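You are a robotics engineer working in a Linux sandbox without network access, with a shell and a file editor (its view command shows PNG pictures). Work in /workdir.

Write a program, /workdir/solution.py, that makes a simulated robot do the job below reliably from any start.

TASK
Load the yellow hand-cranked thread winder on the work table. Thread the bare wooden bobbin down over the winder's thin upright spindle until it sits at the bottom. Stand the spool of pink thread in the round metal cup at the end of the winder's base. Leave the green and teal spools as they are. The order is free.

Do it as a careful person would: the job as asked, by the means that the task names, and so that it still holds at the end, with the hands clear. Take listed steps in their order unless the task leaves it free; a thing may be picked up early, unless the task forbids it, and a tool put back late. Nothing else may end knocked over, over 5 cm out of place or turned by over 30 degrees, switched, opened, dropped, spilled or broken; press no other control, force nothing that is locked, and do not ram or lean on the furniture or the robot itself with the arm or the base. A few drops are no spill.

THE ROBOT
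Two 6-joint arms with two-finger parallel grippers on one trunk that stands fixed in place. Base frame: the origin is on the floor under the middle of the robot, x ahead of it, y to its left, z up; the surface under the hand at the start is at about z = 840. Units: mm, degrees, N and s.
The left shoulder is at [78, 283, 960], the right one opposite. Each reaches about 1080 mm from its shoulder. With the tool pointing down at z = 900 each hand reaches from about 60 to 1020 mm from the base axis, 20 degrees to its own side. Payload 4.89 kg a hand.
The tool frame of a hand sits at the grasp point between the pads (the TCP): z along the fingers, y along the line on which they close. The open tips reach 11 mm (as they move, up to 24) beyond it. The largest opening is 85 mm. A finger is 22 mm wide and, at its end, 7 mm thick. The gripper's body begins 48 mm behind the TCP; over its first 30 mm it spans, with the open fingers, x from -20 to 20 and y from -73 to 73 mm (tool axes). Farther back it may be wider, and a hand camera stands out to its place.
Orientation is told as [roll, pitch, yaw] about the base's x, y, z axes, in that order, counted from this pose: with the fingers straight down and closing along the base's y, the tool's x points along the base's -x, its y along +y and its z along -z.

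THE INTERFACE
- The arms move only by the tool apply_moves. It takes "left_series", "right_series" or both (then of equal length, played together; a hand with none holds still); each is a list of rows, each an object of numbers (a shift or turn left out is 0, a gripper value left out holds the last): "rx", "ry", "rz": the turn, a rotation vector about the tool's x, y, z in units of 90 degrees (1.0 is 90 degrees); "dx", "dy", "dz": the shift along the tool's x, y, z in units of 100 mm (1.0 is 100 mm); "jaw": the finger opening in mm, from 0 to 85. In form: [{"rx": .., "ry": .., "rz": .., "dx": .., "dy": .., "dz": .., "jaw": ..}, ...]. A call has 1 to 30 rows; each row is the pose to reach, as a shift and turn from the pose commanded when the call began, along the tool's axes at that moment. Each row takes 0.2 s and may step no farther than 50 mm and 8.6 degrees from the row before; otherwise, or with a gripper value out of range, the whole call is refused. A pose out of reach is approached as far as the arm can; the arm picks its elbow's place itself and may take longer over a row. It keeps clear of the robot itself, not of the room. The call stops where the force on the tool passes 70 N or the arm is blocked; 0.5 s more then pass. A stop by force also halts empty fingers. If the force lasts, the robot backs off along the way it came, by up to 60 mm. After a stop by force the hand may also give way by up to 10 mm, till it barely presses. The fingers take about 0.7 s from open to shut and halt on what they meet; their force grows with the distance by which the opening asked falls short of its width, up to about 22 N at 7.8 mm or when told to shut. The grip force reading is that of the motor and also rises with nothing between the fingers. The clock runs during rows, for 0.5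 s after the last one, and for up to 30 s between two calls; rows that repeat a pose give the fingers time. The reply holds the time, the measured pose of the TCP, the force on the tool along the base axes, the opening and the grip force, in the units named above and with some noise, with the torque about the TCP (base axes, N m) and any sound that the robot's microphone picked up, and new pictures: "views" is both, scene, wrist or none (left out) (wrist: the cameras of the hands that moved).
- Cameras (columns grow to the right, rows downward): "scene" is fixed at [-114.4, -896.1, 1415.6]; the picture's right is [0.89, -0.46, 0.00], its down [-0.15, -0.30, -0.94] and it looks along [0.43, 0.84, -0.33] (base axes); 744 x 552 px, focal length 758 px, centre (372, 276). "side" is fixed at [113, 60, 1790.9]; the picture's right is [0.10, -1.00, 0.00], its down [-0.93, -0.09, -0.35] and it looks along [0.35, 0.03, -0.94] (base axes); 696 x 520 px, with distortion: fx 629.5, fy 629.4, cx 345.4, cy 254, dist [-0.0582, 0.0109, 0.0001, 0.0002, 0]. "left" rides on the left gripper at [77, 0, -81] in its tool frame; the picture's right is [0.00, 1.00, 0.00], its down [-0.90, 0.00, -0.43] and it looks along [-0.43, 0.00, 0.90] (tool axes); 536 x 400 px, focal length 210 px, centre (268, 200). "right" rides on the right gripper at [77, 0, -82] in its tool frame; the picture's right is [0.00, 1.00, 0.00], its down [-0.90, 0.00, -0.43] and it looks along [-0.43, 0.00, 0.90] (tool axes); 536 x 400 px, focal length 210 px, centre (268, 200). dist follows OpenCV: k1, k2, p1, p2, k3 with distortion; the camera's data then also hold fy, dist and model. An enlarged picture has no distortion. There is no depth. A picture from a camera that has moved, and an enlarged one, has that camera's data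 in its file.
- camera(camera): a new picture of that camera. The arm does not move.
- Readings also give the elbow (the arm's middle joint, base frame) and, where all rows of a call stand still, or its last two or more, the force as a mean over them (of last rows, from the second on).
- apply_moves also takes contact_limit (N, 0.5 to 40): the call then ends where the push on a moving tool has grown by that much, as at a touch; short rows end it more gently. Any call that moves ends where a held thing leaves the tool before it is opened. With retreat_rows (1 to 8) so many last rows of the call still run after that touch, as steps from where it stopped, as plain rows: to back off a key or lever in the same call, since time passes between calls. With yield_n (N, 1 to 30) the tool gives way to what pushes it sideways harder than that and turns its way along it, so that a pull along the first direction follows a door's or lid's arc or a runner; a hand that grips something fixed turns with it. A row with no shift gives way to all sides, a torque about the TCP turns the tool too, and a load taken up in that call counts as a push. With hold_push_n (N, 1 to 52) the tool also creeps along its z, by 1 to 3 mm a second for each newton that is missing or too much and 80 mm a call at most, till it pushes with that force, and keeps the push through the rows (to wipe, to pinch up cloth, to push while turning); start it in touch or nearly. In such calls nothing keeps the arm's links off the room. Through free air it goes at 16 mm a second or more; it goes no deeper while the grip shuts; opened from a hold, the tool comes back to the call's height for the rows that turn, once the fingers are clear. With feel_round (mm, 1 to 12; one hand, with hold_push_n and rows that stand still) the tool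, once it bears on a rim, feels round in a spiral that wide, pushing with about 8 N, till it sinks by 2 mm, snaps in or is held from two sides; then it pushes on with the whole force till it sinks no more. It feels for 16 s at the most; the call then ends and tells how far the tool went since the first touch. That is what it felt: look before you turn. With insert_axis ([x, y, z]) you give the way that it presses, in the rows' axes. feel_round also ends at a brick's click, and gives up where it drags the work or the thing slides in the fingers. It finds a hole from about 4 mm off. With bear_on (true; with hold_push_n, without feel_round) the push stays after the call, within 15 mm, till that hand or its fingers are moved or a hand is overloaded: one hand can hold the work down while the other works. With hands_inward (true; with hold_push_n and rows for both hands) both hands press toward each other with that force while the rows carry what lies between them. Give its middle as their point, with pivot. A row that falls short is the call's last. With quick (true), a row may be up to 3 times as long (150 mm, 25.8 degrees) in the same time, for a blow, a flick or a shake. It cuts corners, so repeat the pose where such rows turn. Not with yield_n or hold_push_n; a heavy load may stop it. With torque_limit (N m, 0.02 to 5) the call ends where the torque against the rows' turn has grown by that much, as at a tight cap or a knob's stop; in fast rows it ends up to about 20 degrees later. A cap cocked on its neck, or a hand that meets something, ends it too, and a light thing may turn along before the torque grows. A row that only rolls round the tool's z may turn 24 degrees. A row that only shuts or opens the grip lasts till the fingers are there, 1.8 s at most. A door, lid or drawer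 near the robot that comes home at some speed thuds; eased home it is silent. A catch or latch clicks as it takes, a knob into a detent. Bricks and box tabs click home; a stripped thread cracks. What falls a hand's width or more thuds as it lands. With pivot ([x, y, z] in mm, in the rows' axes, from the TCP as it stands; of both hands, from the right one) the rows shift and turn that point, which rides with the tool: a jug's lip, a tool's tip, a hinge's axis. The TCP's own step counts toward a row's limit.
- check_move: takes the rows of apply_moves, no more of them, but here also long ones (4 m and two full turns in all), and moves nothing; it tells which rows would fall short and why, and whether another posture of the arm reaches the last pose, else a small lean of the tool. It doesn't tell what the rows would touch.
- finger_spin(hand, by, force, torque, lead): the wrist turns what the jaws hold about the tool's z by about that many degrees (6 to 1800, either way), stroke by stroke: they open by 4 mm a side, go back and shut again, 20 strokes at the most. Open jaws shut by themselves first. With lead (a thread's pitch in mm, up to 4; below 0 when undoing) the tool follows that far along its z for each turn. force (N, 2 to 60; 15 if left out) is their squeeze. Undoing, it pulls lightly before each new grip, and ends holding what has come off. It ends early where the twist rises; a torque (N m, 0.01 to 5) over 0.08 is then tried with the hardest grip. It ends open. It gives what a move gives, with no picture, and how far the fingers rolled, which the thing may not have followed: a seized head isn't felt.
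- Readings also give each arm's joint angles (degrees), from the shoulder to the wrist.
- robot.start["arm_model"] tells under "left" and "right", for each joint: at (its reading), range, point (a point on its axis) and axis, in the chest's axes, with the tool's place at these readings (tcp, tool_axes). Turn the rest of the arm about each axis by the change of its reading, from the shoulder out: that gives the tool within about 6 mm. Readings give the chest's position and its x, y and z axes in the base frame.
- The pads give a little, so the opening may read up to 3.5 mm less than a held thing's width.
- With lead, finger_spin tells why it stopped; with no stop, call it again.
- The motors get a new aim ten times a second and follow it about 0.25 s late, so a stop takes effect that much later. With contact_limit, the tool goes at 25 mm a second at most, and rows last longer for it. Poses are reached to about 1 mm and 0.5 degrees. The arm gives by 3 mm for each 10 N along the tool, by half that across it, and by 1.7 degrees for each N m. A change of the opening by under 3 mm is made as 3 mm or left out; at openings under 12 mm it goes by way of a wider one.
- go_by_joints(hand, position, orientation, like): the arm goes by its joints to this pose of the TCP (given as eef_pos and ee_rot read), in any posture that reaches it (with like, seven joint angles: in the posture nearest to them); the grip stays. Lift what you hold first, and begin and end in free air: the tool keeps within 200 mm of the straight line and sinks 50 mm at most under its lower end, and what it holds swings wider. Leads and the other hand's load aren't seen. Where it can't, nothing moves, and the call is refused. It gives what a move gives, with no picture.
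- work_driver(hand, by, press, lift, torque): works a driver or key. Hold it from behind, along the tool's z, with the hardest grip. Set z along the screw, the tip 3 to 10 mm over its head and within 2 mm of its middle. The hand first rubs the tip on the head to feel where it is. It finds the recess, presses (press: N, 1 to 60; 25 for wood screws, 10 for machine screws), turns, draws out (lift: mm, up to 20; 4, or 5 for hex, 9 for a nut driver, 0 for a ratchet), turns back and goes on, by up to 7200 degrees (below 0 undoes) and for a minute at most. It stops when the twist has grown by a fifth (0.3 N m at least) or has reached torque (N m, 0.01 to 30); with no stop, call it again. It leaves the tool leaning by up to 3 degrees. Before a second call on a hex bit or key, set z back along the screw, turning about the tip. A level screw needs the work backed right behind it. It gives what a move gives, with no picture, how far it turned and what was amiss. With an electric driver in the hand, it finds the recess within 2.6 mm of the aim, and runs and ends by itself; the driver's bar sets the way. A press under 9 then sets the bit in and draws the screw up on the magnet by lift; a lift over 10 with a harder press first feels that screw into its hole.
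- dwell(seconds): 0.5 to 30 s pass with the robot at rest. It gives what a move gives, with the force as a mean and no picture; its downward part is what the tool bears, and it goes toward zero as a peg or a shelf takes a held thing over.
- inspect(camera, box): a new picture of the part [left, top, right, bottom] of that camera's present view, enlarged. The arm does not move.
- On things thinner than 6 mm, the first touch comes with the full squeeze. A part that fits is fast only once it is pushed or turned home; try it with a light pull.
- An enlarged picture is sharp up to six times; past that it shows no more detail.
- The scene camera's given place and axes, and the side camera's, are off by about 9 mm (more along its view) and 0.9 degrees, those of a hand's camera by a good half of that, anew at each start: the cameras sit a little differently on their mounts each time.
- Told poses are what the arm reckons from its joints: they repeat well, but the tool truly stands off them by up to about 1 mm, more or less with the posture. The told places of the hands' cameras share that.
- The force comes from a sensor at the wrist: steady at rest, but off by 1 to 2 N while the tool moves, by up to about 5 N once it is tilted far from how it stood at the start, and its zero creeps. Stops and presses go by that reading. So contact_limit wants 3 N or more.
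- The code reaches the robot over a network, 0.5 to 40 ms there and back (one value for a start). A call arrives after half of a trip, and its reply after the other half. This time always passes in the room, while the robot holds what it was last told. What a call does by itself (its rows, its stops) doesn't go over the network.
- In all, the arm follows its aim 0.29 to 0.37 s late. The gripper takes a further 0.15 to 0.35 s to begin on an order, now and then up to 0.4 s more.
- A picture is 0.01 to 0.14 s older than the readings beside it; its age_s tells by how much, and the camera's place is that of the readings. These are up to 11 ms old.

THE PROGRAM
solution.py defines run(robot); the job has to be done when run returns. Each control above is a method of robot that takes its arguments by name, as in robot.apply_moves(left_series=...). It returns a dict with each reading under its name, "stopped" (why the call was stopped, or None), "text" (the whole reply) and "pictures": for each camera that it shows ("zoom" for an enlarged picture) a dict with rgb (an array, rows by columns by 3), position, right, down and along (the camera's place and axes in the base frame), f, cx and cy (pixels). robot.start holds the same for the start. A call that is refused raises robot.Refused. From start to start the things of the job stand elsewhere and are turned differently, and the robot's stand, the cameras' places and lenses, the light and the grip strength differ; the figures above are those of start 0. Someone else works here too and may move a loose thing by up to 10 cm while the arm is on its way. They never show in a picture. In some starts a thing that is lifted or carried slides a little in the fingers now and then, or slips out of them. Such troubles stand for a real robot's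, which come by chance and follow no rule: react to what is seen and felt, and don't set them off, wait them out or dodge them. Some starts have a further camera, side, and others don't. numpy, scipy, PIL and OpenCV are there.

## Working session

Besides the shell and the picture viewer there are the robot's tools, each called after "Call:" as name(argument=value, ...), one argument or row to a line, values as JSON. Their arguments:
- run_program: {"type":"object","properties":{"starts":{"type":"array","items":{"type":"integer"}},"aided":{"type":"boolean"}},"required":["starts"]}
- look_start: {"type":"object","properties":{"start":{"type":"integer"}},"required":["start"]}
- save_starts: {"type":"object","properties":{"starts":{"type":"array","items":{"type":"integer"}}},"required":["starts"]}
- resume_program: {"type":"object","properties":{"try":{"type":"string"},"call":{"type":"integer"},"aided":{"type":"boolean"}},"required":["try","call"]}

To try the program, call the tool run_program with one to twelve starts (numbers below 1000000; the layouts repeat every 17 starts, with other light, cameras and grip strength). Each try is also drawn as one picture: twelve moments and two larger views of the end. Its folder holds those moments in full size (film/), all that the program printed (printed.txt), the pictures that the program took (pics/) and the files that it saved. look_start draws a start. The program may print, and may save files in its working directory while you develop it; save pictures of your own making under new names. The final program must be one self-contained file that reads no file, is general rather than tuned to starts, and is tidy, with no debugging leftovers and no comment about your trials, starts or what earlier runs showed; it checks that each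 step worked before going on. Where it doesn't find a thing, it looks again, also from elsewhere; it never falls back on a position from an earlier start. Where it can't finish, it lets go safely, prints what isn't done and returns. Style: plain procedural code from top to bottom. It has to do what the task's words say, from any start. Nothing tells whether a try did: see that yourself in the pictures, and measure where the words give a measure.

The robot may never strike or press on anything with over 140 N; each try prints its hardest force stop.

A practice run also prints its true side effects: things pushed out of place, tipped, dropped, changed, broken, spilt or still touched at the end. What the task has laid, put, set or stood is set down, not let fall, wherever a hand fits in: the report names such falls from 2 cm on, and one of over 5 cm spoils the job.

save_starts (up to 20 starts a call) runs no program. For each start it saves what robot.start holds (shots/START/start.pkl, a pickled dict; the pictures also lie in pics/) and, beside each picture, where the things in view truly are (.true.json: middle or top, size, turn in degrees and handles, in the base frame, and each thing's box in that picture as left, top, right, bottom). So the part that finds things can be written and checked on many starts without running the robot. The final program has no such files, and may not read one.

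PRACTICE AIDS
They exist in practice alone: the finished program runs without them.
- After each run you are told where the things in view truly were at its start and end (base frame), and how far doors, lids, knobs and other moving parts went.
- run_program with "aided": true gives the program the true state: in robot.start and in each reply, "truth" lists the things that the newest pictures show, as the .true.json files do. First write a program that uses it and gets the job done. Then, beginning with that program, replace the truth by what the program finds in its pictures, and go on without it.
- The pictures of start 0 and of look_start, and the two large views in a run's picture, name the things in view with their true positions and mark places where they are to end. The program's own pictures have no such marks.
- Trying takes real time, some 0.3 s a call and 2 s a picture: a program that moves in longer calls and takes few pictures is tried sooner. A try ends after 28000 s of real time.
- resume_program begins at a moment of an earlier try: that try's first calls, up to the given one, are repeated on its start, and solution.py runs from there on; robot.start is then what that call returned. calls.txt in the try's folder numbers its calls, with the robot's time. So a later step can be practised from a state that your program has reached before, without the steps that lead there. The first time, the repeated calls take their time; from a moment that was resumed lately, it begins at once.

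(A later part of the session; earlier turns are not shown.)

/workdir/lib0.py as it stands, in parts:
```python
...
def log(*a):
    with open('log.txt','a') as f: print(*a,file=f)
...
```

Call:
run_program(
  starts=[1,2,3,5,6,7,8,9],
  aided=true,
)

```text
start 1: the program ran to its end; ended at 71 s after 60 calls; force stops 0; side effects: spool on the floor; picture: runs/004_start1/film.png
truly, at the start (base frame, mm): wooden bobbin middle [267.0, 13.0, 860.0], turned -43.0 degrees; winder spindle top [488.0, 78.0, 916.0], turned -45.0 degrees; thread spool middle [414.0, -123.0, 865.0], turned -7.0 degrees; winder spool cup top [436.0, 129.0, 855.0], turned -45.0 degrees; winder crank middle [582.0, 6.0, 950.0], turned to -0.0 degrees (shut 0.0, open 360.0); thread spool middle [530.0, -283.0, 865.0], turned 135.0 degrees; thread spool middle [569.0, -322.0, 865.0], turned 135.0 degrees; presser foot middle [847.0, -163.0, 1060.0], slid to 0.0 (shut 0.0, open 25.0); winder spindle middle [488.0, 78.0, 914.0], turned to -0.0 degrees (shut 0.0, open 360.0); needle bar middle [832.0, -178.0, 955.0], slid to 0.0 (shut 0.0, open 22.0); spare button middle [700.0, 177.0, 842.0], turned 155.0 degrees; button jar lid middle [799.0, 78.0, 919.0], turned -55.0 degrees; spare button middle [757.0, 163.0, 842.0], turned 135.0 degrees
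truly, at the end (base frame, mm): wooden bobbin middle [488.0, 77.0, 936.0], turned -133.0 degrees; winder spindle top [488.0, 78.0, 916.0], turned -45.0 degrees; thread spool middle [61.0, 358.0, 15.0], turned -156.0 degrees; winder spool cup top [436.0, 129.0, 855.0], turned -45.0 degrees; winder spindle middle [488.0, 78.0, 914.0], turned to 0.1 degrees (shut 0.0, open 360.0); winder crank middle [582.0, 6.0, 950.0], turned to 0.0 degrees (shut 0.0, open 360.0); spare button middle [700.0, 177.0, 842.0], turned 155.0 degrees; button jar lid middle [799.0, 78.0, 919.0], turned -55.0 degrees; spare button middle [757.0, 163.0, 842.0], turned 135.0 degrees; button jar middle [799.0, 78.0, 881.0], turned -55.0 degrees; thread spool middle [530.0, -283.0, 865.0], turned 135.0 degrees; presser foot middle [847.0, -163.0, 1060.0], slid to 0.0 (shut 0.0, open 25.0); needle bar middle [832.0, -178.0, 955.0], slid to 0.0 (shut 0.0, open 22.0); thread spool middle [569.0, -322.0, 865.0], turned 135.0 degrees
truly, parts that move: winder crank turns from 0 (shut) to 360 (open) degrees: -0 at the start, -0 to -0 on the way, 0 at the end; presser foot slides from 0 (shut) to 25 (open) mm: 0 at the start, 0 to 0 on the way, 0 at the end; winder spindle turns from 0 (shut) to 360 (open) degrees: -0 at the start, -0 to 0.1 on the way, 0.1 at the end; needle bar slides from 0 (shut) to 22 (open) mm: 0 at the start, 0 to 0 on the way, 0 at the end; work table thread top drawer slides from 0 (shut) to 350 (open) mm: 0 at the start, 0 to 0 on the way, 0 at the end

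start 2: the program ran to its end; ended at 71 s after 55 calls; force stops 1, the hardest at 70 N; side effects: none; picture: runs/004_start2/film.png
truly, at the start (base frame, mm): wooden bobbin middle [226.0, 17.0, 860.0], turned -78.0 degrees; winder spindle top [453.0, 113.0, 916.0], turned -45.0 degrees; thread spool middle [426.0, -114.0, 865.0], turned 84.0 degrees; winder spool cup top [401.0, 165.0, 855.0], turned -45.0 degrees; winder crank middle [547.0, 41.0, 950.0], turned to -0.0 degrees (shut 0.0, open 360.0); thread spool middle [486.0, -175.0, 865.0], turned 135.0 degrees; winder spindle middle [453.0, 113.0, 914.0], turned to -0.0 degrees (shut 0.0, open 360.0); thread spool middle [525.0, -214.0, 865.0], turned 135.0 degrees; presser foot middle [811.0, -128.0, 1060.0], slid to 0.0 (shut 0.0, open 25.0); spare button middle [665.0, 212.0, 842.0], turned 155.0 degrees; needle bar middle [796.0, -143.0, 955.0], slid to 0.0 (shut 0.0, open 22.0); button jar lid middle [764.0, 113.0, 919.0], turned -55.0 degrees; spare button middle [721.0, 198.0, 842.0], turned 135.0 degrees; button jar middle [764.0, 113.0, 881.0], turned -55.0 degrees
truly, at the end (base frame, mm): wooden bobbin middle [299.0, 31.0, 860.0], turned -81.0 degrees; winder spindle top [453.0, 113.0, 916.0], turned -45.0 degrees; thread spool middle [413.0, 46.0, 865.0], turned 30.0 degrees; winder spool cup top [401.0, 165.0, 855.0], turned -45.0 degrees; winder spindle middle [453.0, 113.0, 914.0], turned to -0.0 degrees (shut 0.0, open 360.0); winder crank middle [547.0, 41.0, 950.0], turned to -0.0 degrees (shut 0.0, open 360.0); thread spool middle [486.0, -175.0, 865.0], turned 135.0 degrees; spare button middle [665.0, 212.0, 842.0], turned 155.0 degrees; button jar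 lid middle [764.0, 113.0, 919.0], turned -55.0 degrees; thread spool middle [525.0, -214.0, 865.0], turned 135.0 degrees; spare button middle [721.0, 198.0, 842.0], turned 135.0 degrees; button jar middle [764.0, 113.0, 881.0], turned -55.0 degrees
truly, parts that move: winder crank turns from 0 (shut) to 360 (open) degrees: -0 at the start, -0 to -0 on the way, -0 at the end; winder spindle turns from 0 (shut) to 360 (open) degrees: -0 at the start, -0 to -0 on the way, -0 at the end; presser foot slides from 0 (shut) to 25 (open) mm: 0 at the start, 0 to 0 on the way, 0 at the end; needle bar slides from 0 (shut) to 22 (open) mm: 0 at the start, 0 to 0 on the way, 0 at the end; work table thread top drawer slides from 0 (shut) to 350 (open) mm: 0 at the start, 0 to 0 on the way, 0 at the end

start 3: the program ran to its end; ended at 72 s after 60 calls; force stops 0; side effects: none; picture: runs/004_start3/film.png
truly, at the start (base frame, mm): wooden bobbin middle [363.0, 83.0, 860.0], turned -143.0 degrees; winder spindle top [453.0, 113.0, 916.0], turned -45.0 degrees; thread spool middle [503.0, -91.0, 865.0], turned 112.0 degrees; winder spool cup top [401.0, 165.0, 855.0], turned -45.0 degrees; winder crank middle [547.0, 41.0, 950.0], turned to -0.0 degrees (shut 0.0, open 360.0); presser foot middle [811.0, -128.0, 1060.0], slid to 0.0 (shut 0.0, open 25.0); thread spool middle [512.0, -231.0, 865.0], turned 135.0 degrees; thread spool middle [551.0, -269.0, 865.0], turned 135.0 degrees; needle bar middle [796.0, -143.0, 955.0], slid to 0.0 (shut 0.0, open 22.0); winder spindle middle [453.0, 113.0, 914.0], turned to -0.0 degrees (shut 0.0, open 360.0); button jar lid middle [764.0, 113.0, 919.0], turned -55.0 degrees; spare button middle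 [665.0, 212.0, 842.0], turned 155.0 degrees; button jar middle [764.0, 113.0, 881.0], turned -55.0 degrees
truly, at the end (base frame, mm): wooden bobbin middle [453.0, 113.0, 936.0], turned 127.0 degrees; winder spindle top [453.0, 113.0, 916.0], turned -45.0 degrees; thread spool middle [389.0, 178.0, 893.0], turned 9.0 degrees; winder spool cup top [401.0, 165.0, 855.0], turned -45.0 degrees; winder spindle middle [453.0, 113.0, 914.0], turned to -0.2 degrees (shut 0.0, open 360.0); winder crank middle [547.0, 41.0, 950.0], turned to -0.1 degrees (shut 0.0, open 360.0); spare button middle [665.0, 212.0, 842.0], turned 155.0 degrees; button jar lid middle [764.0, 113.0, 919.0], turned -55.0 degrees; spare button middle [721.0, 198.0, 842.0], turned 135.0 degrees; button jar middle [764.0, 113.0, 881.0], turned -55.0 degrees; thread spool middle [512.0, -231.0, 865.0], turned 135.0 degrees; thread spool middle [551.0, -269.0, 865.0], turned 135.0 degrees; presser foot middle [811.0, -128.0, 1060.0], slid to 0.0 (shut 0.0, open 25.0); needle bar middle [796.0, -143.0, 955.0], slid to 0.0 (shut 0.0, open 22.0)
truly, parts that move: winder crank turns from 0 (shut) to 360 (open) degrees: -0 at the start, -0.1 to -0 on the way, -0.1 at the end; presser foot slides from 0 (shut) to 25 (open) mm: 0 at the start, 0 to 0 on the way, 0 at the end; needle bar slides from 0 (shut) to 22 (open) mm: 0 at the start, 0 to 0 on the way, 0 at the end; winder spindle turns from 0 (shut) to 360 (open) degrees: -0 at the start, -0.2 to -0 on the way, -0.2 at the end

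start 5: the program ran to its end; ended at 63 s after 51 calls; force stops 0; side effects: none; picture: runs/004_start5/film.png
truly, at the start (base frame, mm): wooden bobbin middle [363.0, -21.0, 860.0], turned 45.0 degrees; winder spindle top [488.0, 78.0, 916.0], turned -45.0 degrees; thread spool middle [460.0, -127.0, 865.0], turned 4.0 degrees; winder spool cup top [436.0, 129.0, 855.0], turned -45.0 degrees; winder crank middle [582.0, 6.0, 950.0], turned to -0.0 degrees (shut 0.0, open 360.0); thread spool middle [527.0, -286.0, 865.0], turned 135.0 degrees; thread spool middle [566.0, -325.0, 865.0], turned 135.0 degrees; winder spindle middle [488.0, 78.0, 914.0], turned to -0.0 degrees (shut 0.0, open 360.0); presser foot middle [847.0, -163.0, 1060.0], slid to 0.0 (shut 0.0, open 25.0); needle bar middle [832.0, -178.0, 955.0], slid to 0.0 (shut 0.0, open 22.0); spare button middle [700.0, 177.0, 842.0], turned 155.0 degrees; button jar lid middle [799.0, 78.0, 919.0], turned -55.0 degrees; spare button middle [757.0, 163.0, 842.0], turned 135.0 degrees
truly, at the end (base frame, mm): wooden bobbin middle [488.0, 78.0, 936.0], turned -52.0 degrees; winder spindle top [488.0, 78.0, 916.0], turned -45.0 degrees; thread spool middle [411.0, -76.0, 855.0], turned 37.0 degrees; winder spool cup top [436.0, 129.0, 855.0], turned -45.0 degrees; winder spindle middle [488.0, 78.0, 914.0], turned to -0.2 degrees (shut 0.0, open 360.0); winder crank middle [582.0, 6.0, 950.0], turned to -0.1 degrees (shut 0.0, open 360.0); spare button middle [700.0, 177.0, 842.0], turned 155.0 degrees; button jar lid middle [799.0, 78.0, 919.0], turned -55.0 degrees; spare button middle [757.0, 163.0, 842.0], turned 135.0 degrees; button jar middle [799.0, 78.0, 881.0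], turned -55.0 degrees; thread spool middle [527.0, -286.0, 865.0], turned 135.0 degrees; work table thread top drawer middle [551.0, -78.0, 631.0], slid to 0.0 (shut 0.0, open 350.0); presser foot middle [847.0, -163.0, 1060.0], slid to 0.0 (shut 0.0, open 25.0); needle bar middle [832.0, -178.0, 955.0], slid to 0.0 (shut 0.0, open 22.0); thread spool middle [566.0, -325.0, 865.0], turned 135.0 degrees
truly, parts that move: winder crank turns from 0 (shut) to 360 (open) degrees: -0 at the start, -0.1 to -0 on the way, -0.1 at the end; winder spindle turns from 0 (shut) to 360 (open) degrees: -0 at the start, -0.2 to -0 on the way, -0.2 at the end; presser foot slides from 0 (shut) to 25 (open) mm: 0 at the start, 0 to 0 on the way, 0 at the end; needle bar slides from 0 (shut) to 22 (open) mm: 0 at the start, 0 to 0 on the way, 0 at the end; work table thread top drawer slides from 0 (shut) to 350 (open) mm: 0 at the start, 0 to 0 on the way, 0 at the end

start 6: the program ran to its end; ended at 63 s after 51 calls; force stops 0; side effects: none; picture: runs/004_start6/film.png
truly, at the start (base frame, mm): wooden bobbin middle [442.0, 114.0, 860.0], turned 92.0 degrees; winder spindle top [523.0, 113.0, 916.0], turned -45.0 degrees; thread spool middle [496.0, -110.0, 865.0], turned -8.0 degrees; winder spool cup top [472.0, 165.0, 855.0], turned -45.0 degrees; winder crank middle [617.0, 41.0, 950.0], turned to -0.0 degrees (shut 0.0, open 360.0); winder spindle middle [523.0, 113.0, 914.0], turned to -0.0 degrees (shut 0.0, open 360.0); thread spool middle [559.0, -255.0, 865.0], turned 135.0 degrees; thread spool middle [598.0, -293.0, 865.0], turned 135.0 degrees; spare button middle [735.0, 212.0, 842.0], turned 155.0 degrees; presser foot middle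 [882.0, -128.0, 1060.0], slid to 0.0 (shut 0.0, open 25.0); button jar lid middle [834.0, 113.0, 919.0], turned -55.0 degrees; spare button middle [792.0, 198.0, 842.0], turned 135.0 degrees; needle bar middle [867.0, -143.0, 955.0], slid to 0.0 (shut 0.0, open 22.0)
truly, at the end (base frame, mm): wooden bobbin middle [523.0, 113.0, 936.0], turned 2.0 degrees; winder spindle top [523.0, 113.0, 916.0], turned -45.0 degrees; thread spool middle [481.0, -133.0, 865.0], turned -19.0 degrees; winder spool cup top [472.0, 165.0, 855.0], turned -45.0 degrees; winder spindle middle [523.0, 113.0, 914.0], turned to -0.3 degrees (shut 0.0, open 360.0); winder crank middle [617.0, 41.0, 950.0], turned to -0.1 degrees (shut 0.0, open 360.0); spare button middle [735.0, 212.0, 842.0], turned 155.0 degrees; button jar lid middle [834.0, 113.0, 919.0], turned -55.0 degrees; spare button middle [792.0, 198.0, 842.0], turned 135.0 degrees; button jar middle [834.0, 113.0, 881.0], turned -55.0 degrees; thread spool middle [559.0, -255.0, 865.0], turned 135.0 degrees; presser foot middle [882.0, -128.0, 1060.0], slid to 0.0 (shut 0.0, open 25.0); needle bar middle [867.0, -143.0, 955.0], slid to 0.0 (shut 0.0, open 22.0); thread spool middle [598.0, -293.0, 865.0], turned 135.0 degrees
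truly, parts that move: winder crank turns from 0 (shut) to 360 (open) degrees: -0 at the start, -0.1 to -0 on the way, -0.1 at the end; winder spindle turns from 0 (shut) to 360 (open) degrees: -0 at the start, -0.3 to -0 on the way, -0.3 at the end; presser foot slides from 0 (shut) to 25 (open) mm: 0 at the start, 0 to 0 on the way, 0 at the end; needle bar slides from 0 (shut) to 22 (open) mm: 0 at the start, 0 to 0 on the way, 0 at the end

start 7: the program ran to its end; ended at 57 s after 42 calls; force stops 0; side effects: none; picture: runs/004_start7/film.png
truly, at the start (base frame, mm): wooden bobbin middle [345.0, 150.0, 860.0], turned 8.0 degrees; winder spindle top [488.0, 148.0, 916.0], turned -45.0 degrees; thread spool middle [496.0, -45.0, 865.0], turned 124.0 degrees; winder spool cup top [436.0, 200.0, 855.0], turned -45.0 degrees; winder crank middle [582.0, 77.0, 950.0], turned to -0.0 degrees (shut 0.0, open 360.0); winder spindle middle [488.0, 148.0, 914.0], turned to -0.0 degrees (shut 0.0, open 360.0); thread spool middle [609.0, -134.0, 865.0], turned 135.0 degrees; thread spool middle [648.0, -173.0, 865.0], turned 135.0 degrees; presser foot middle [847.0, -92.0, 1060.0], slid to 0.0 (shut 0.0, open 25.0); needle bar middle [832.0, -107.0, 955.0], slid to 0.0 (shut 0.0, open 22.0); spare button middle [700.0, 247.0, 842.0], turned 155.0 degrees
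truly, at the end (base frame, mm): wooden bobbin middle [363.0, 166.0, 860.0], turned -3.0 degrees; winder spindle top [488.0, 148.0, 916.0], turned -45.0 degrees; thread spool middle [497.0, -44.0, 865.0], turned 118.0 degrees; winder spool cup top [436.0, 200.0, 855.0], turned -45.0 degrees; winder crank middle [582.0, 77.0, 950.0], turned to -0.0 degrees (shut 0.0, open 360.0); winder spindle middle [488.0, 148.0, 914.0], turned to -0.0 degrees (shut 0.0, open 360.0); thread spool middle [609.0, -134.0, 865.0], turned 135.0 degrees; thread spool middle [648.0, -173.0, 865.0], turned 135.0 degrees; presser foot middle [847.0, -92.0, 1060.0], slid to 0.0 (shut 0.0, open 25.0); needle bar middle [832.0, -107.0, 955.0], slid to 0.0 (shut 0.0, open 22.0); button jar lid middle [799.0, 148.0, 919.0], turned -55.0 degrees; button jar middle [799.0, 148.0, 881.0], turned -55.0 degrees; spare button middle [700.0, 247.0, 842.0], turned 155.0 degrees
truly, parts that move: winder crank turns from 0 (shut) to 360 (open) degrees: -0 at the start, -0 to -0 on the way, -0 at the end; winder spindle turns from 0 (shut) to 360 (open) degrees: -0 at the start, -0 to -0 on the way, -0 at the end; presser foot slides from 0 (shut) to 25 (open) mm: 0 at the start, 0 to 0 on the way, 0 at the end; needle bar slides from 0 (shut) to 22 (open) mm: 0 at the start, 0 to 0 on the way, 0 at the end

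start 8: the program ran to its end; ended at 56 s after 44 calls; force stops 0; side effects: none; picture: runs/004_start8/film.png
truly, at the start (base frame, mm): wooden bobbin middle [334.0, -5.0, 860.0], turned 148.0 degrees; winder spindle top [523.0, 113.0, 916.0], turned -45.0 degrees; thread spool middle [424.0, -107.0, 865.0], turned 76.0 degrees; winder spool cup top [472.0, 165.0, 855.0], turned -45.0 degrees; winder spindle middle [523.0, 113.0, 914.0], turned to -0.0 degrees (shut 0.0, open 360.0); winder crank middle [617.0, 41.0, 950.0], turned to -0.0 degrees (shut 0.0, open 360.0); thread spool middle [578.0, -197.0, 865.0], turned 135.0 degrees; thread spool middle [617.0, -235.0, 865.0], turned 135.0 degrees
truly, at the end (base frame, mm): wooden bobbin middle [319.0, 12.0, 860.0], turned 157.0 degrees; winder spindle top [523.0, 113.0, 916.0], turned -45.0 degrees; thread spool middle [368.0, 118.0, 855.0], turned -69.0 degrees; winder spool cup top [472.0, 165.0, 855.0], turned -45.0 degrees; winder spindle middle [523.0, 113.0, 914.0], turned to -0.0 degrees (shut 0.0, open 360.0); winder crank middle [617.0, 41.0, 950.0], turned to -0.0 degrees (shut 0.0, open 360.0); spare button middle [735.0, 212.0, 842.0], turned 155.0 degrees; thread spool middle [578.0, -197.0, 865.0], turned 135.0 degrees; button jar lid middle [834.0, 113.0, 919.0], turned -55.0 degrees; spare button middle [792.0, 198.0, 842.0], turned 135.0 degrees; button jar middle [834.0, 113.0, 881.0], turned -55.0 degrees; thread spool middle [617.0, -235.0, 865.0], turned 135.0 degrees
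truly, parts that move: winder spindle turns from 0 (shut) to 360 (open) degrees: -0 at the start, -0 to -0 on the way, -0 at the end; winder crank turns from 0 (shut) to 360 (open) degrees: -0 at the start, -0 to -0 on the way, -0 at the end; presser foot slides from 0 (shut) to 25 (open) mm: 0 at the start, 0 to 0 on the way, 0 at the end; needle bar slides from 0 (shut) to 22 (open) mm: 0 at the start, 0 to 0 on the way, 0 at the end; work table thread top drawer slides from 0 (shut) to 350 (open) mm: 0 at the start, 0 to 0 on the way, 0 at the end

start 9: the program ran to its end; ended at 72 s after 58 calls; force stops 0; side effects: none; picture: runs/004_start9/film.png
truly, at the start (base frame, mm): wooden bobbin middle [378.0, -64.0, 860.0], turned 3.0 degrees; winder spindle top [523.0, 42.0, 916.0], turned -45.0 degrees; thread spool middle [466.0, -103.0, 865.0], turned -92.0 degrees; winder spool cup top [472.0, 94.0, 855.0], turned -45.0 degrees; winder spindle middle [523.0, 42.0, 914.0], turned to -0.0 degrees (shut 0.0, open 360.0); thread spool middle [618.0, -266.0, 865.0], turned 135.0 degrees; winder crank middle [617.0, -29.0, 950.0], turned to -0.0 degrees (shut 0.0, open 360.0); thread spool middle [657.0, -305.0, 865.0], turned 135.0 degrees; presser foot middle [882.0, -198.0, 1060.0], slid to 0.0 (shut 0.0, open 25.0); spare button middle [735.0, 141.0, 842.0], turned 155.0 degrees; needle bar middle [867.0, -214.0, 955.0], slid to 0.0 (shut 0.0, open 22.0)
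truly, at the end (base frame, mm): wooden bobbin middle [523.0, 43.0, 936.0], turned -87.0 degrees; winder spindle top [523.0, 42.0, 916.0], turned -45.0 degrees; thread spool middle [471.0, 95.0, 881.0], turned 177.0 degrees; winder spool cup top [472.0, 94.0, 855.0], turned -45.0 degrees; winder spindle middle [523.0, 42.0, 914.0], turned to -0.0 degrees (shut 0.0, open 360.0); winder crank middle [617.0, -29.0, 950.0], turned to -0.0 degrees (shut 0.0, open 360.0); spare button middle [735.0, 141.0, 842.0], turned 155.0 degrees; button jar lid middle [834.0, 42.0, 919.0], turned -55.0 degrees; spare button middle [792.0, 127.0, 842.0], turned 135.0 degrees; button jar middle [834.0, 42.0, 881.0], turned -55.0 degrees; thread spool middle [618.0, -266.0, 865.0], turned 135.0 degrees; thread spool middle [657.0, -305.0, 865.0], turned 135.0 degrees; work table thread top drawer middle [587.0, -113.0, 631.0], slid to 0.0 (shut 0.0, open 350.0); presser foot middle [882.0, -198.0, 1060.0], slid to 0.0 (shut 0.0, open 25.0); needle bar middle [867.0, -214.0, 955.0], slid to 0.0 (shut 0.0, open 22.0)
truly, parts that move: winder spindle turns from 0 (shut) to 360 (open) degrees: -0 at the start, -0 to -0 on the way, -0 at the end; winder crank turns from 0 (shut) to 360 (open) degrees: -0 at the start, -0 to -0 on the way, -0 at the end; presser foot slides from 0 (shut) to 25 (open) mm: 0 at the start, 0 to 0 on the way, 0 at the end; needle bar slides from 0 (shut) to 22 (open) mm: 0 at the start, 0 to 0 on the way, 0 at the end; work table thread top drawer slides from 0 (shut) to 350 (open) mm: 0 at the start, 0 to 0 on the way, 0 at the end
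```

```bash
cd /workdir; cat > short.py <<'E'
import sys,re
for f in sys.argv[1:]:
    print('=====',f)
    L=open(f+'/log.txt').read().split('\n')[11:]
    for l in L:
        if re.match(r'(left_|right_|chest|clock|right joints|left joints)',l) or not l: continue
        l=re.sub(r"'size': \[.*?\], |, 'foot_top_z.*|'name': |'centre': |array|F \[.*?\] |right |\.0\b","",l)
        l=re.sub(r"^\[.*?\] -> ","",l); l=re.sub(r"\[[-\d\., ]*\] w","w",l,1).replace(' []','').replace('; the commanded pose now lies on the row\'s line, as far along as the tool got','')
        print(l[:200],end=' | ')
    print()
E
python3 short.py runs/004_start{1,2,3,5}
```

```text
===== runs/004_start1
[414, -122.9, 1080] w 85.2 0.1 t 27.7  | [414.4, -122.7, 1020.4] w 60.5 0.1 t 28.9  | {'thread spool', [414, -123, 865], 'yaw': -7, 'tilt': 0 | [414, -122.6, 940.7] w 60.5 0 t 30.1  | {'thread spool', [427, -68, 865], 'yaw': -13, 'tilt': 0 | MOVED | [427.2, -68.1, 1020.2] w 60.5 0 t 31.5  | [426.7, -67.6, 939.9] w 60.5 0 t 32.7  | [427.1, -68, 882.9] w 60 0 t 35.8  | {'thread spool', [428, -63, 865], 'yaw': -13, 'tilt': 0 | [427.1, -68, 883] w 31.9 34.9 t 37.4  | [426.9, -67.8, 892.8] w 31.9 34.9 t 38.4  | HELD (([-4.2, -0.1, 17.8]), 0) | [427.4, -68.3, 1000.4] w 31.9 34.7 t 39.8  | HELD (([-4.2,  0.6, 18.4]), 0) | [436.2, 129.2, 1000.4] w 31.9 35 t 43.2  | HELD (([-4.3, -0.3, 18.4]), 0) | [436.2, 129.2, 926.4] w 31.9 34.3 t 44.4  | HELD (([-4.2, -0.3, 18.4]), 0) | [436.3, 129.7, 910.9] w 31.9 35.7 t 45.9 stopped in row 1 (hand): the force on the tool changed by as much as was asked | [436.3, 129.7, 910.8] w 50.4 0 t 46.9  | [436, 129.1, 1030.3] w 50.4 0 t 48.3  | PLACED {'thread spool', [61, 358, 15], 'yaw': -156, 'tilt': 90 | [266.8, 12.9, 1080.4] w 50.4 0.1 t 51.7  | [267.1, 13.2, 1020.1] w 60.5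 0 t 52.9  | {'wooden bobbin', [267, 13, 860], 'yaw': -43, 'tilt': 0 | [266.2, 12.3, 930.8] w 60.5 0 t 54.3  | {'wooden bobbin', [267, 13, 860], 'yaw': -43, 'tilt': 0 | [266.4, 12.5, 868.7] w 60.5 0.1 t 57.6  | {'wooden bobbin', [267, 13, 860], 'yaw': -43, 'tilt': 0 | [266.4, 12.6, 868.8] w 31.9 35.4 t 59.2  | [266.6, 12.3, 878.8] w 31.9 34.9 t 60.2  | HELD (([-0.8,  0.2,  8.8]), 0) | [266.3, 12.6, 1001] w 31.9 34.8 t 61.8  | HELD (([-0.7, -0.2,  9. ]), 0) | [488.2, 77.1, 1000.2] w 31.9 34.7 t 65.2  | HELD (([-0.7,  0.5,  8.2]), 0) | [487.8, 77.3, 972.3] w 31.9 34.8 t 66.3  | HELD (([-0.4, -0.1,  8.3]), 0) | [488.2, 77.4, 944.5] w 31.9 35.1 t 68.3 stopped in row 2 (hand): the force on the tool changed by as much as was asked | [488.2, 77.4, 944.4] w 49.7 0.1 t 69.3  | [488.2, 77.5, 1030.3] w 49.7 0 t 70.7  | PLACED {'wooden bobbin', [488, 77, 936], 'yaw': -133, 'tilt': 0 | 
===== runs/004_start2
[226.5, 16.8, 1079.8] w 85.2 0.1 t 28.5  | [226.3, 17.1, 1020.1] w 60.3 0 t 30.4  | {'wooden bobbin', [226, 17, 860], 'yaw': -78, 'tilt': 0 | [226.2, 16.6, 930.1] w 60.3 0.1 t 31.9  | {'wooden bobbin', [283, 12, 860], 'yaw': -74, 'tilt': 0 | MOVED | [283, 11.4, 1020.2] w 60.3 0 t 33.4  | [283.6, 12.2, 929.9] w 60 0.2 t 34.9  | [283.3, 11.9, 898.7] w 60.3 0.5 t 37.1 stopped in row 2 (hand): the force on the tool changed by as much as was asked | {'wooden bobbin', [309, 10, 860], 'yaw': -74, 'tilt': 0 | [286.8, 10.7, 893.4] w 60 0.4 t 38.1 stopped in row 2 (hand): the force on the tool passed its limit at 70 N (the readings are from after the stop); the commanded pose is now the measured one | [283.5, 11.6, 878] w 57.9 0 t 39.2  | HELD (([-24.6,   2.8,  18.1]), 0) | [282.9, 11.7, 1000.5] w 57.9 0.1 t 40.9  | HELD (([-24.3,   1.9, 140.6]), 0) | [452.9, 112.3, 1000.3] w 57.9 0.1 t 44.4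  | HELD (([  50.8, -166.8,  139.9]), 0) | [453.2, 112.6, 972.2] w 57.9 0.1 t 45.4  | HELD (([  50.9, -167.1,  111.8]), 0) | [453, 112.8, 940.5] w 57.9 0 t 47.6  | [453, 112.8, 940.5] w 50.1 0 t 48.8  | [453.1, 112.8, 1031] w 50.1 0.2 t 50.3  | PLACED {'wooden bobbin', [299, 31, 860], 'yaw': -81, 'tilt': 0 | [425.8, -114.9, 1079.6] w 50.1 0.1 t 53.8  | [426.2, -114.9, 1020] w 60 0.2 t 55  | {'thread spool', [426, -114, 865], 'yaw': 84, 'tilt': 0 | [425.8, -114.8, 940.2] w 60 0.1 t 56.3  | {'thread spool', [426, -114, 865], 'yaw': 84, 'tilt': 0 | [426.1, -114.2, 883.2] w 60 0 t 59.5  | {'thread spool', [426, -114, 865], 'yaw': 84, 'tilt': 0 | [426.1, -114.1, 883.4] w 30.9 37 t 61.8  | [425.6, -114.4, 893] w 30.9 37.1 t 62.9  | HELD (([-0.6, -0. , 18. ]), 0) | [425.4, -114.3, 999.8] w 30.3 36.6 t 64.4  | HELD (([-0.6, -0.3, 29.8]), 0) | [406.9, 95.2, 1000.6] w 0 1.9 t 66.9 stopped in row 10 (hand): the held thing left the tool; the commanded pose is now the measured one | heard: thud | stops so far: 1, the hardest at 70 N | stopped in row 10 (hand): the held thing left the tool; the commanded pose is now the measured one | stops so far: 1, the hardest at 70 N | [406.9, 95.3, 1100.2] w 84.9 0.1 t 70.9  | LOST {'thread spool', [413, 46, 865], 'yaw': 30, 'tilt': 0 | 
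===== runs/004_start3
[502.8, -91.1, 1079.5] w 85.2 0.1 t 28  | [503.1, -90.8, 1019.3] w 60 0 t 29.2  | {'thread spool', [503, -91, 865], 'yaw': 112, 'tilt': 0 | [503.2, -90.9, 939.8] w 60 0 t 30.5  | {'thread spool', [493, -150, 865], 'yaw': 98, 'tilt': 0 | MOVED | [492.8, -149.7, 1020.4] w 60.4 0 t 31.9  | [493, -149.8, 939.9] w 60 0.1 t 33.1  | [493.1, -149.9, 882.8] w 60 0.1 t 36.2  | {'thread spool', [490, -166, 865], 'yaw': 101, 'tilt': 0 | [493.1, -149.9, 883] w 27.6 30.8 t 37.9  | [493.1, -150, 892.8] w 27.6 30.6 t 38.9  | HELD (([17.1,  0.1, 17.7]), 0) | [492.4, -149.9, 999.7] w 27.6 31.2 t 40.3  | HELD (([17.4,  0.2, 17.7]), 0) | [401.3, 165.3, 999.9] w 27.6 30.5 t 43.7  | HELD (([17.7,  0.3, 17.9]), 0) | [401.1, 165.6, 925.6] w 27.6 31.1 t 45  | HELD (([17.4,  0.3, 17.6]), 0) | [401.4, 165.3, 910.5] w 27.2 30.9 t 46.5 stopped in row 1 (hand): the force on the tool changed by as much as was asked | [401.4, 165.3, 910.5] w 50 0 t 47.5  | [401.1, 165, 1030.5] w 50 0.1 t 48.9  | PLACED {'thread spool', [389, 178, 893], 'yaw': 9, 'tilt': 0 | [362.3, 82.6, 1079.3] w 50 0.1 t 52.4  | [362.5, 83, 1019.8] w 60 0 t 53.6  | {'wooden bobbin', [363, 83, 860], 'yaw': -143, 'tilt': 0 | [362.6, 83.1, 929.6] w 60 0 t 55  | {'wooden bobbin', [363, 83, 860], 'yaw': -143, 'tilt': 0 | [362.4, 83, 868] w 60 0 t 58.4  | {'wooden bobbin', [363, 83, 860], 'yaw': -143, 'tilt': 0 | [362.4, 82.9, 868.1] w 31.6 31 t 60.6  | [362.3, 82.9, 877.8] w 31.6 30.8 t 61.6  | HELD (([-1.2,  0.2,  7.8]), 0) | [362.1, 82.5, 1000.3] w 31.6 30.9 t 63.2  | HELD (([-1. , -0.3,  8.3]), 0) | [452.6, 113, 999.7] w 31.6 30.9 t 66.7  | HELD (([-0.3,  0.2,  7.7]), 0) | [452.7, 113.1, 971.7] w 31.6 30.9 t 67.7  | HELD (([-1. ,  0.8,  7.7]), 0) | [452.6, 112.9, 943.7] w 31.6 30.8 t 69.8 stopped in row 2 (hand):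 the force on the tool changed by as much as was asked | [452.5, 112.9, 943.7] w 50.4 0.1 t 70.8  | [452.5, 113, 1030.4] w 50.4 0.1 t 72.2  | PLACED {'wooden bobbin', [453, 113, 936], 'yaw': 127, 'tilt': 0 | 
===== runs/004_start5
[459.9, -127.1, 1079.9] w 85.3 0 t 28.2  | [460.2, -126.9, 1020.3] w 60.5 0.3 t 29.4  | {'thread spool', [460, -127, 865], 'yaw': 4, 'tilt': 0 | [460.1, -127.2, 940] w 60.5 0 t 30.6  | {'thread spool', [460, -127, 865], 'yaw': 4, 'tilt': 0 | [460.1, -127, 883.1] w 60.5 0 t 33.8  | {'thread spool', [460, -127, 865], 'yaw': 4, 'tilt': 0 | [460, -127, 883.2] w 31.3 27.2 t 36.1  | [459.9, -126.9, 892.9] w 31.3 26.6 t 37.1  | HELD (([ 0.1, -0.1, 17.9]), 0) | [459.9, -127, 999.7] w 20 0 t 38.3 stopped in row 4 (hand): the held thing left the tool; the commanded pose is now the measured one | stopped in row 4 (hand): the held thing left the tool; the commanded pose is now the measured one | [459.7, -127, 1100.2] w 85.3 0.2 t 42.3  | LOST {'thread spool', [411, -76, 855], 'yaw': 37, 'tilt': 90 | [362.7, -21.2, 1079.8] w 84.8 0.1 t 43.9  | [363, -21.1, 1019.8] w 59.9 0 t 45.1  | {'wooden bobbin', [363, -21, 860], 'yaw': 45, 'tilt': 0 | [362.6, -21, 930.1] w 59.9 0.1 t 46.6  | {'wooden bobbin', [363, -21, 860], 'yaw': 45, 'tilt': 0 | [363.1, -21, 868.5] w 59.9 0 t 50  | {'wooden bobbin', [363, -21, 860], 'yaw': 45, 'tilt': 0 | [363.1, -21, 868.6] w 32.1 27 t 51.6  | [363, -21, 878.1] w 32.1 27 t 52.6  | HELD (([-0. , -0. ,  8.1]), 0) | [362.9, -21.1, 1000.7] w 31.6 26.7 t 54.3  | HELD (([-0.2, -0. ,  7.7]), 0) | [488.3, 77.7, 999.7] w 31.6 26.8 t 57.7  | HELD (([0.4, 0. , 7.7]), 0) | [487.7, 77.6, 971.9] w 31.6 26.5 t 58.8  | HELD (([0.1, 0.5, 7.9]), 0) | [487.9, 77.7, 943.7] w 31.6 27.1 t 60.9 stopped in row 2 (hand): the force on the tool changed by as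 much as was asked | [487.9, 77.7, 943.7] w 49.7 0.1 t 61.9  | [488.1, 77.7, 1029.8] w 49.7 0.1 t 63.4  | PLACED {'wooden bobbin', [488, 78, 936], 'yaw': -52, 'tilt': 0 | /workdir/short.py:8: DeprecationWarning: 'count' is passed as positional argument
  l=re.sub(r"^\[.*?\] -> ","",l); l=re.sub(r"\[[-\d\., ]*\] w","w",l,1).replace(' []','').replace('; the commanded pose now lies on the row\'s line, as far along as the tool got','')
```

```bash
cd /workdir; sed -i 's/l,1)/l,count=1)/' short.py; python3 short.py runs/004_start{6,7,8,9} | sed 's/the commanded pose is now the measured one//g; s/ | /|/g' | sed -E 's/\[[-0-9., ]*\] w (60|59|85|84|50|49)[.0-9]* [0-9.]* t/t/g'
```

```text
===== runs/004_start6
t 28.4 |t 29.6 |{'thread spool', [496, -110, 865], 'yaw': -8, 'tilt': 0|t 30.9 |{'thread spool', [496, -110, 865], 'yaw': -8, 'tilt': 0|t 32.4 stopped in row 1 (hand): the force on the tool changed by as much as was asked|{'thread spool', [496, -110, 865], 'yaw': -8, 'tilt': 0|[500, -109.9, 892.7] w 30 24.4 t 34.3 |[495.4, -110.7, 892.8] w 30 23.5 t 35.4 |HELD (([26.1, -5.6, 27.7]), 0)|[495.5, -110.7, 920.8] w 30 23.7 t 36.1 stopped in row 1 (hand): the held thing left the tool; |stopped in row 1 (hand): the held thing left the tool; |t 40.5 |LOST {'thread spool', [481, -133, 865], 'yaw': -19, 'tilt': 0|t 42.6 |t 43.8 |{'wooden bobbin', [442, 114, 860], 'yaw': 92, 'tilt': 0|t 45.4 |{'wooden bobbin', [442, 114, 860], 'yaw': 92, 'tilt': 0|t 48.8 |{'wooden bobbin', [442, 114, 860], 'yaw': 92, 'tilt': 0|[442, 114, 867.9] w 32 38.7 t 50.7 |[442, 114, 878.5] w 32 38.8 t 51.7 |HELD (([-0. ,  0. ,  8.5]), 0)|[441.8, 113.7, 1000.1] w 32 39 t 53.4 |HELD (([ 0.3, -0.6,  8.1]), 0)|[522.7, 113, 999.9] w 32 39 t 56.9 |HELD (([-0.2,  0.2,  7.9]), 0)|[522.7, 113, 972] w 32 39 t 58 |HELD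 (([-0.2,  0.2,  8. ]), 0)|[522.7, 113.1, 943.8] w 32 38.9 t 60.2 stopped in row 2 (hand): the force on the tool changed by as much as was asked|t 61.9 |t 63.3 |PLACED {'wooden bobbin', [523, 113, 936], 'yaw': 2, 'tilt': 0|
===== runs/004_start7
t 28.2 |t 29.5 |{'wooden bobbin', [345, 150, 860], 'yaw': 8, 'tilt': 0|t 31 |{'wooden bobbin', [345, 150, 860], 'yaw': 8, 'tilt': 0|t 32.8 stopped in row 1 (hand): the force on the tool changed by as much as was asked|{'wooden bobbin', [345, 150, 861], 'yaw': 9, 'tilt': 3|[345.5, 149.6, 870.8] w 53.2 10.7 t 34.8 |[345.6, 150.1, 879.3] w 31.9 11.8 t 36.6 stopped in row 2 (hand): the held thing left the tool; |stopped in row 2 (hand): the held thing left the tool; |t 41.2 |LOST {'wooden bobbin', [363, 166, 860], 'yaw': -3, 'tilt': 0|t 43.5 |t 44.8 |{'thread spool', [496, -45, 865], 'yaw': 124, 'tilt': 0|t 46.2 |{'thread spool', [496, -45, 865], 'yaw': 124, 'tilt': 0|t 49.4 |{'thread spool', [496, -45, 865], 'yaw': 124, 'tilt': 0|[496.1, -44.7, 883.2] w 31.2 27.6 t 50.9 |[496.1, -44.7, 893.4] w 31.2 28.1 t 52 |HELD (([ 0.3, -0.1, 18.4]), 0)|[495.7, -45, 1000] w 0 20.4 t 53.5 stopped in row 4 (hand): the held thing left the tool; |heard: thud|stopped in row 4 (hand): the held thing left the tool; |t 57.5 |LOST {'thread spool', [497, -44, 865], 'yaw': 118, 'tilt': 0|
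===== runs/004_start8
t 27.1 |t 28.3 |{'wooden bobbin', [334, -5, 860], 'yaw': 148, 'tilt': 0|t 29.8 |{'wooden bobbin', [334, -5, 860], 'yaw': 148, 'tilt': 0|t 31.1 stopped in row 1 (hand): the force on the tool changed by as much as was asked|{'wooden bobbin', [334, -5, 860], 'yaw': 148, 'tilt': 0|[333.1, -4.8, 867.9] w 35.2 17.3 t 32.6 stopped in row 3 (hand): the held thing left the tool; |[333.7, -4.8, 878.4] w 36 14.4 t 33.5 stopped in row 2 (hand): the held thing left the tool; |stopped in row 2 (hand): the held thing left the tool; |t 38 |LOST {'wooden bobbin', [319, 12, 860], 'yaw': 157, 'tilt': 0|t 39.6 |t 40.8 |{'thread spool', [424, -107, 865], 'yaw': 76, 'tilt': 0|t 42 |{'thread spool', [424, -107, 865], 'yaw': 76, 'tilt': 0|t 45.1 |{'thread spool', [424, -107, 865], 'yaw': 76, 'tilt': 0|[424.3, -107.2, 883.5] w 31.2 44 t 46.8 |[424.4, -107.1, 892.7] w 31.2 44 t 47.7 |HELD (([ 0.2,  0.3, 18.7]), 0)|[424.1, -107.3, 1000.3] w 31.2 44 t 49.2 |HELD (([-0.2,  0.2, 18.3]), 0)|[460.9, 103, 999.4] w 0 33.4 t 51.8 stopped in row 11 (hand): the held thing left the tool; |heard: thud|stopped in row 11 (hand): the held thing left the tool; |t 55.7 |LOST {'thread spool', [368, 118, 855], 'yaw': -69, 'tilt': 90|
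===== runs/004_start9
t 28.1 |t 29.3 |{'thread spool', [466, -103, 865], 'yaw': -92, 'tilt': 0|t 30.6 |{'thread spool', [466, -103, 865], 'yaw': -92, 'tilt': 0|t 33.8 |{'thread spool', [466, -103, 865], 'yaw': -92, 'tilt': 0|[466, -102.8, 883.1] w 31.2 20.6 t 35.4 |[465.9, -103, 892.8] w 31.2 21.6 t 36.5 |HELD (([-0.8,  0.6, 17.8]), 0)|[465.5, -103.2, 1000.1] w 31.2 20.9 t 37.9 |HELD (([ 0.2,  0.5, 18.1]), 0)|[472.2, 93.9, 999.6] w 31.2 20.7 t 41.4 |HELD (([ 1.6, -0.1, 17.6]), 0)|[472, 94.1, 925.8] w 31.2 20.9 t 42.7 |HELD (([ 1.3, -0.1, 17.8]), 0)|[472.1, 94.4, 898.6] w 31.2 20.9 t 44.8 stopped in row 2 (hand): the force on the tool changed by as much as was asked|t 46.4 |t 48 |PLACED {'thread spool', [471, 95, 881], 'yaw': 177, 'tilt': 0|t 51.5 |t 52.7 |{'wooden bobbin', [378, -64, 860], 'yaw': 3, 'tilt': 0|t 54.2 |{'wooden bobbin', [378, -64, 860], 'yaw': 3, 'tilt': 0|t 57.6 |{'wooden bobbin', [378, -64, 860], 'yaw': 3, 'tilt': 0|[378.2, -64, 868.8] w 32 20.6 t 59.2 |[377.9, -64.2, 878.4] w 32 21.1 t 60.3 |HELD (([-0.2,  0.1,  8.4]), 0)|[378, -64.2, 1000.5] w 32 21.5 t 61.9 |HELD (([0.6, 0.8, 8.5]), 0)|[523, 41.9, 1000.1] w 32 21.2 t 65.4 |HELD (([1.5, 0. , 8.1]), 0)|[522.8, 41.9, 972] w 32 20.5 t 66.5 |HELD (([1.3, 0.2, 9. ]), 0)|[523.2, 41.7, 944.7] w 32 21.4 t 68.6 stopped in row 2 (hand): the force on the tool changed by as much as was asked|t 70.2 |t 71.7 |PLACED {'wooden bobbin', [523, 43, 936], 'yaw': -87, 'tilt': 0|
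```

```bash
cd /workdir; for s in 6 7 8; do grep -m1 -B2 -A2 "stopped in row 1" runs/004_start$s/log.txt | cut -c1-150; echo; done; python3 - <<'E'
import pickle,cv2,numpy as np
ims=[]
for s in (6,7,8):
    D=pickle.load(open(f'runs/004_start{s}/data.pkl','rb'))
    for d in D[11:16]:
        if d['tag'].startswith(('over ','between','held')):
            im=cv2.imdecode(d['pic']['rgb'],1)[...,::-1].copy(); cv2.putText(im,d['tag'],(5,20),0,.7,(0,255,255),2); ims.append(im)
print(len(ims))
cv2.imwrite('v/a.png',cv2.resize(np.vstack([np.hstack(ims[i:i+3]) for i in range(0,9,3)]),None,fx=.7,fy=.7,interpolation=cv2.INTER_AREA))
E
```

```text
right [ 496. -110.  940.] -> [534.2, -112.9, 915.9] [1.1, -4.0, 53.8] F [0.4, 0.8, 0.6] w 60.5 0.0 t 30.9  []
{'name': 'thread spool', 'centre': [496.0, -110.0, 865.0], 'size': [32.0, 30.0, 50.0], 'yaw': -8.0, 'tilt': 0, 'foot_top_z': [840.0, 890.0]}
right [ 496. -110.  883.] -> [534.5, -111.4, 908.8] [1.3, -4.0, 53.8] F [-0.8, -0.1, 1.4] w 60.5 0.2 t 32.4 stopped in row 1 (right hand): the force o
{'name': 'thread spool', 'centre': [496.0, -110.0, 865.0], 'size': [32.0, 30.0, 50.0], 'yaw': -8.0, 'tilt': 0, 'foot_top_z': [840.0, 890.0]}
right [ 496. -110.  883.] -> [500.0, -109.9, 892.7] [-0.6, -0.5, 45.1] F [8.9, 2.9, 21.2] w 30.0 24.4 t 34.3  []

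right [345. 150. 930.] -> [351.6, 122.3, 913.6] [1.4, -5.0, 55.8] F [0.5, 0.5, 0.8] w 60.0 0.0 t 31.0  []
{'name': 'wooden bobbin', 'centre': [345.0, 150.0, 860.0], 'size': [32.0, 32.0, 40.0], 'yaw': 8.0, 'tilt': 0, 'foot_top_z': [840.0, 880.0]}
right [345. 150. 868.] -> [352.3, 124.1, 897.3] [1.6, -5.0, 55.8] F [0.1, 0.3, 1.8] w 60.4 0.3 t 32.8 stopped in row 1 (right hand): the force on the 
{'name': 'wooden bobbin', 'centre': [345.0, 150.0, 861.0], 'size': [32.0, 32.0, 40.0], 'yaw': 9.0, 'tilt': 3, 'foot_top_z': [840.0, 882.0]}
right [345. 150. 868.] -> [345.5, 149.6, 870.8] [-0.6, -0.2, 44.8] F [-0.9, -2.8, 7.8] w 53.2 10.7 t 34.8  []

right [334.  -5. 930.] -> [358.3, -33.6, 907.6] [1.2, -4.0, 53.8] F [0.7, 0.4, 1.0] w 60.5 0.1 t 29.8  []
{'name': 'wooden bobbin', 'centre': [334.0, -5.0, 860.0], 'size': [32.0, 32.0, 40.0], 'yaw': 148.0, 'tilt': 0, 'foot_top_z': [840.0, 880.0]}
right [334.  -5. 868.] -> [359.0, -32.8, 898.5] [1.3, -4.0, 53.8] F [0.2, 0.1, 1.7] w 60.5 0.6 t 31.1 stopped in row 1 (right hand): the force on the 
{'name': 'wooden bobbin', 'centre': [334.0, -5.0, 860.0], 'size': [32.0, 32.0, 40.0], 'yaw': 148.0, 'tilt': 0, 'foot_top_z': [840.0, 880.0]}
right [334.  -5. 868.] -> [333.1, -4.8, 867.9] [-0.1, -0.2, 45.0] F [0.1, 1.0, 2.7] w 35.2 17.3 t 32.6 stopped in row 3 (right hand): the held thing l

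7Traceback (most recent call last):
  File "<stdin>", line 9, in <module>
    return _nx.concatenate(arrs, 0, dtype=dtype, casting=casting)
           ~~~~~~~~~~~~~~~^^^^^^^^^^^^^^^^^^^^^^^^^^^^^^^^^^^^^^^
ValueError: all the input array dimensions except for the concatenation axis must match exactly, but along dimension 1, the array at index 0 has size 1608 and the array at index 2 has size 536
```

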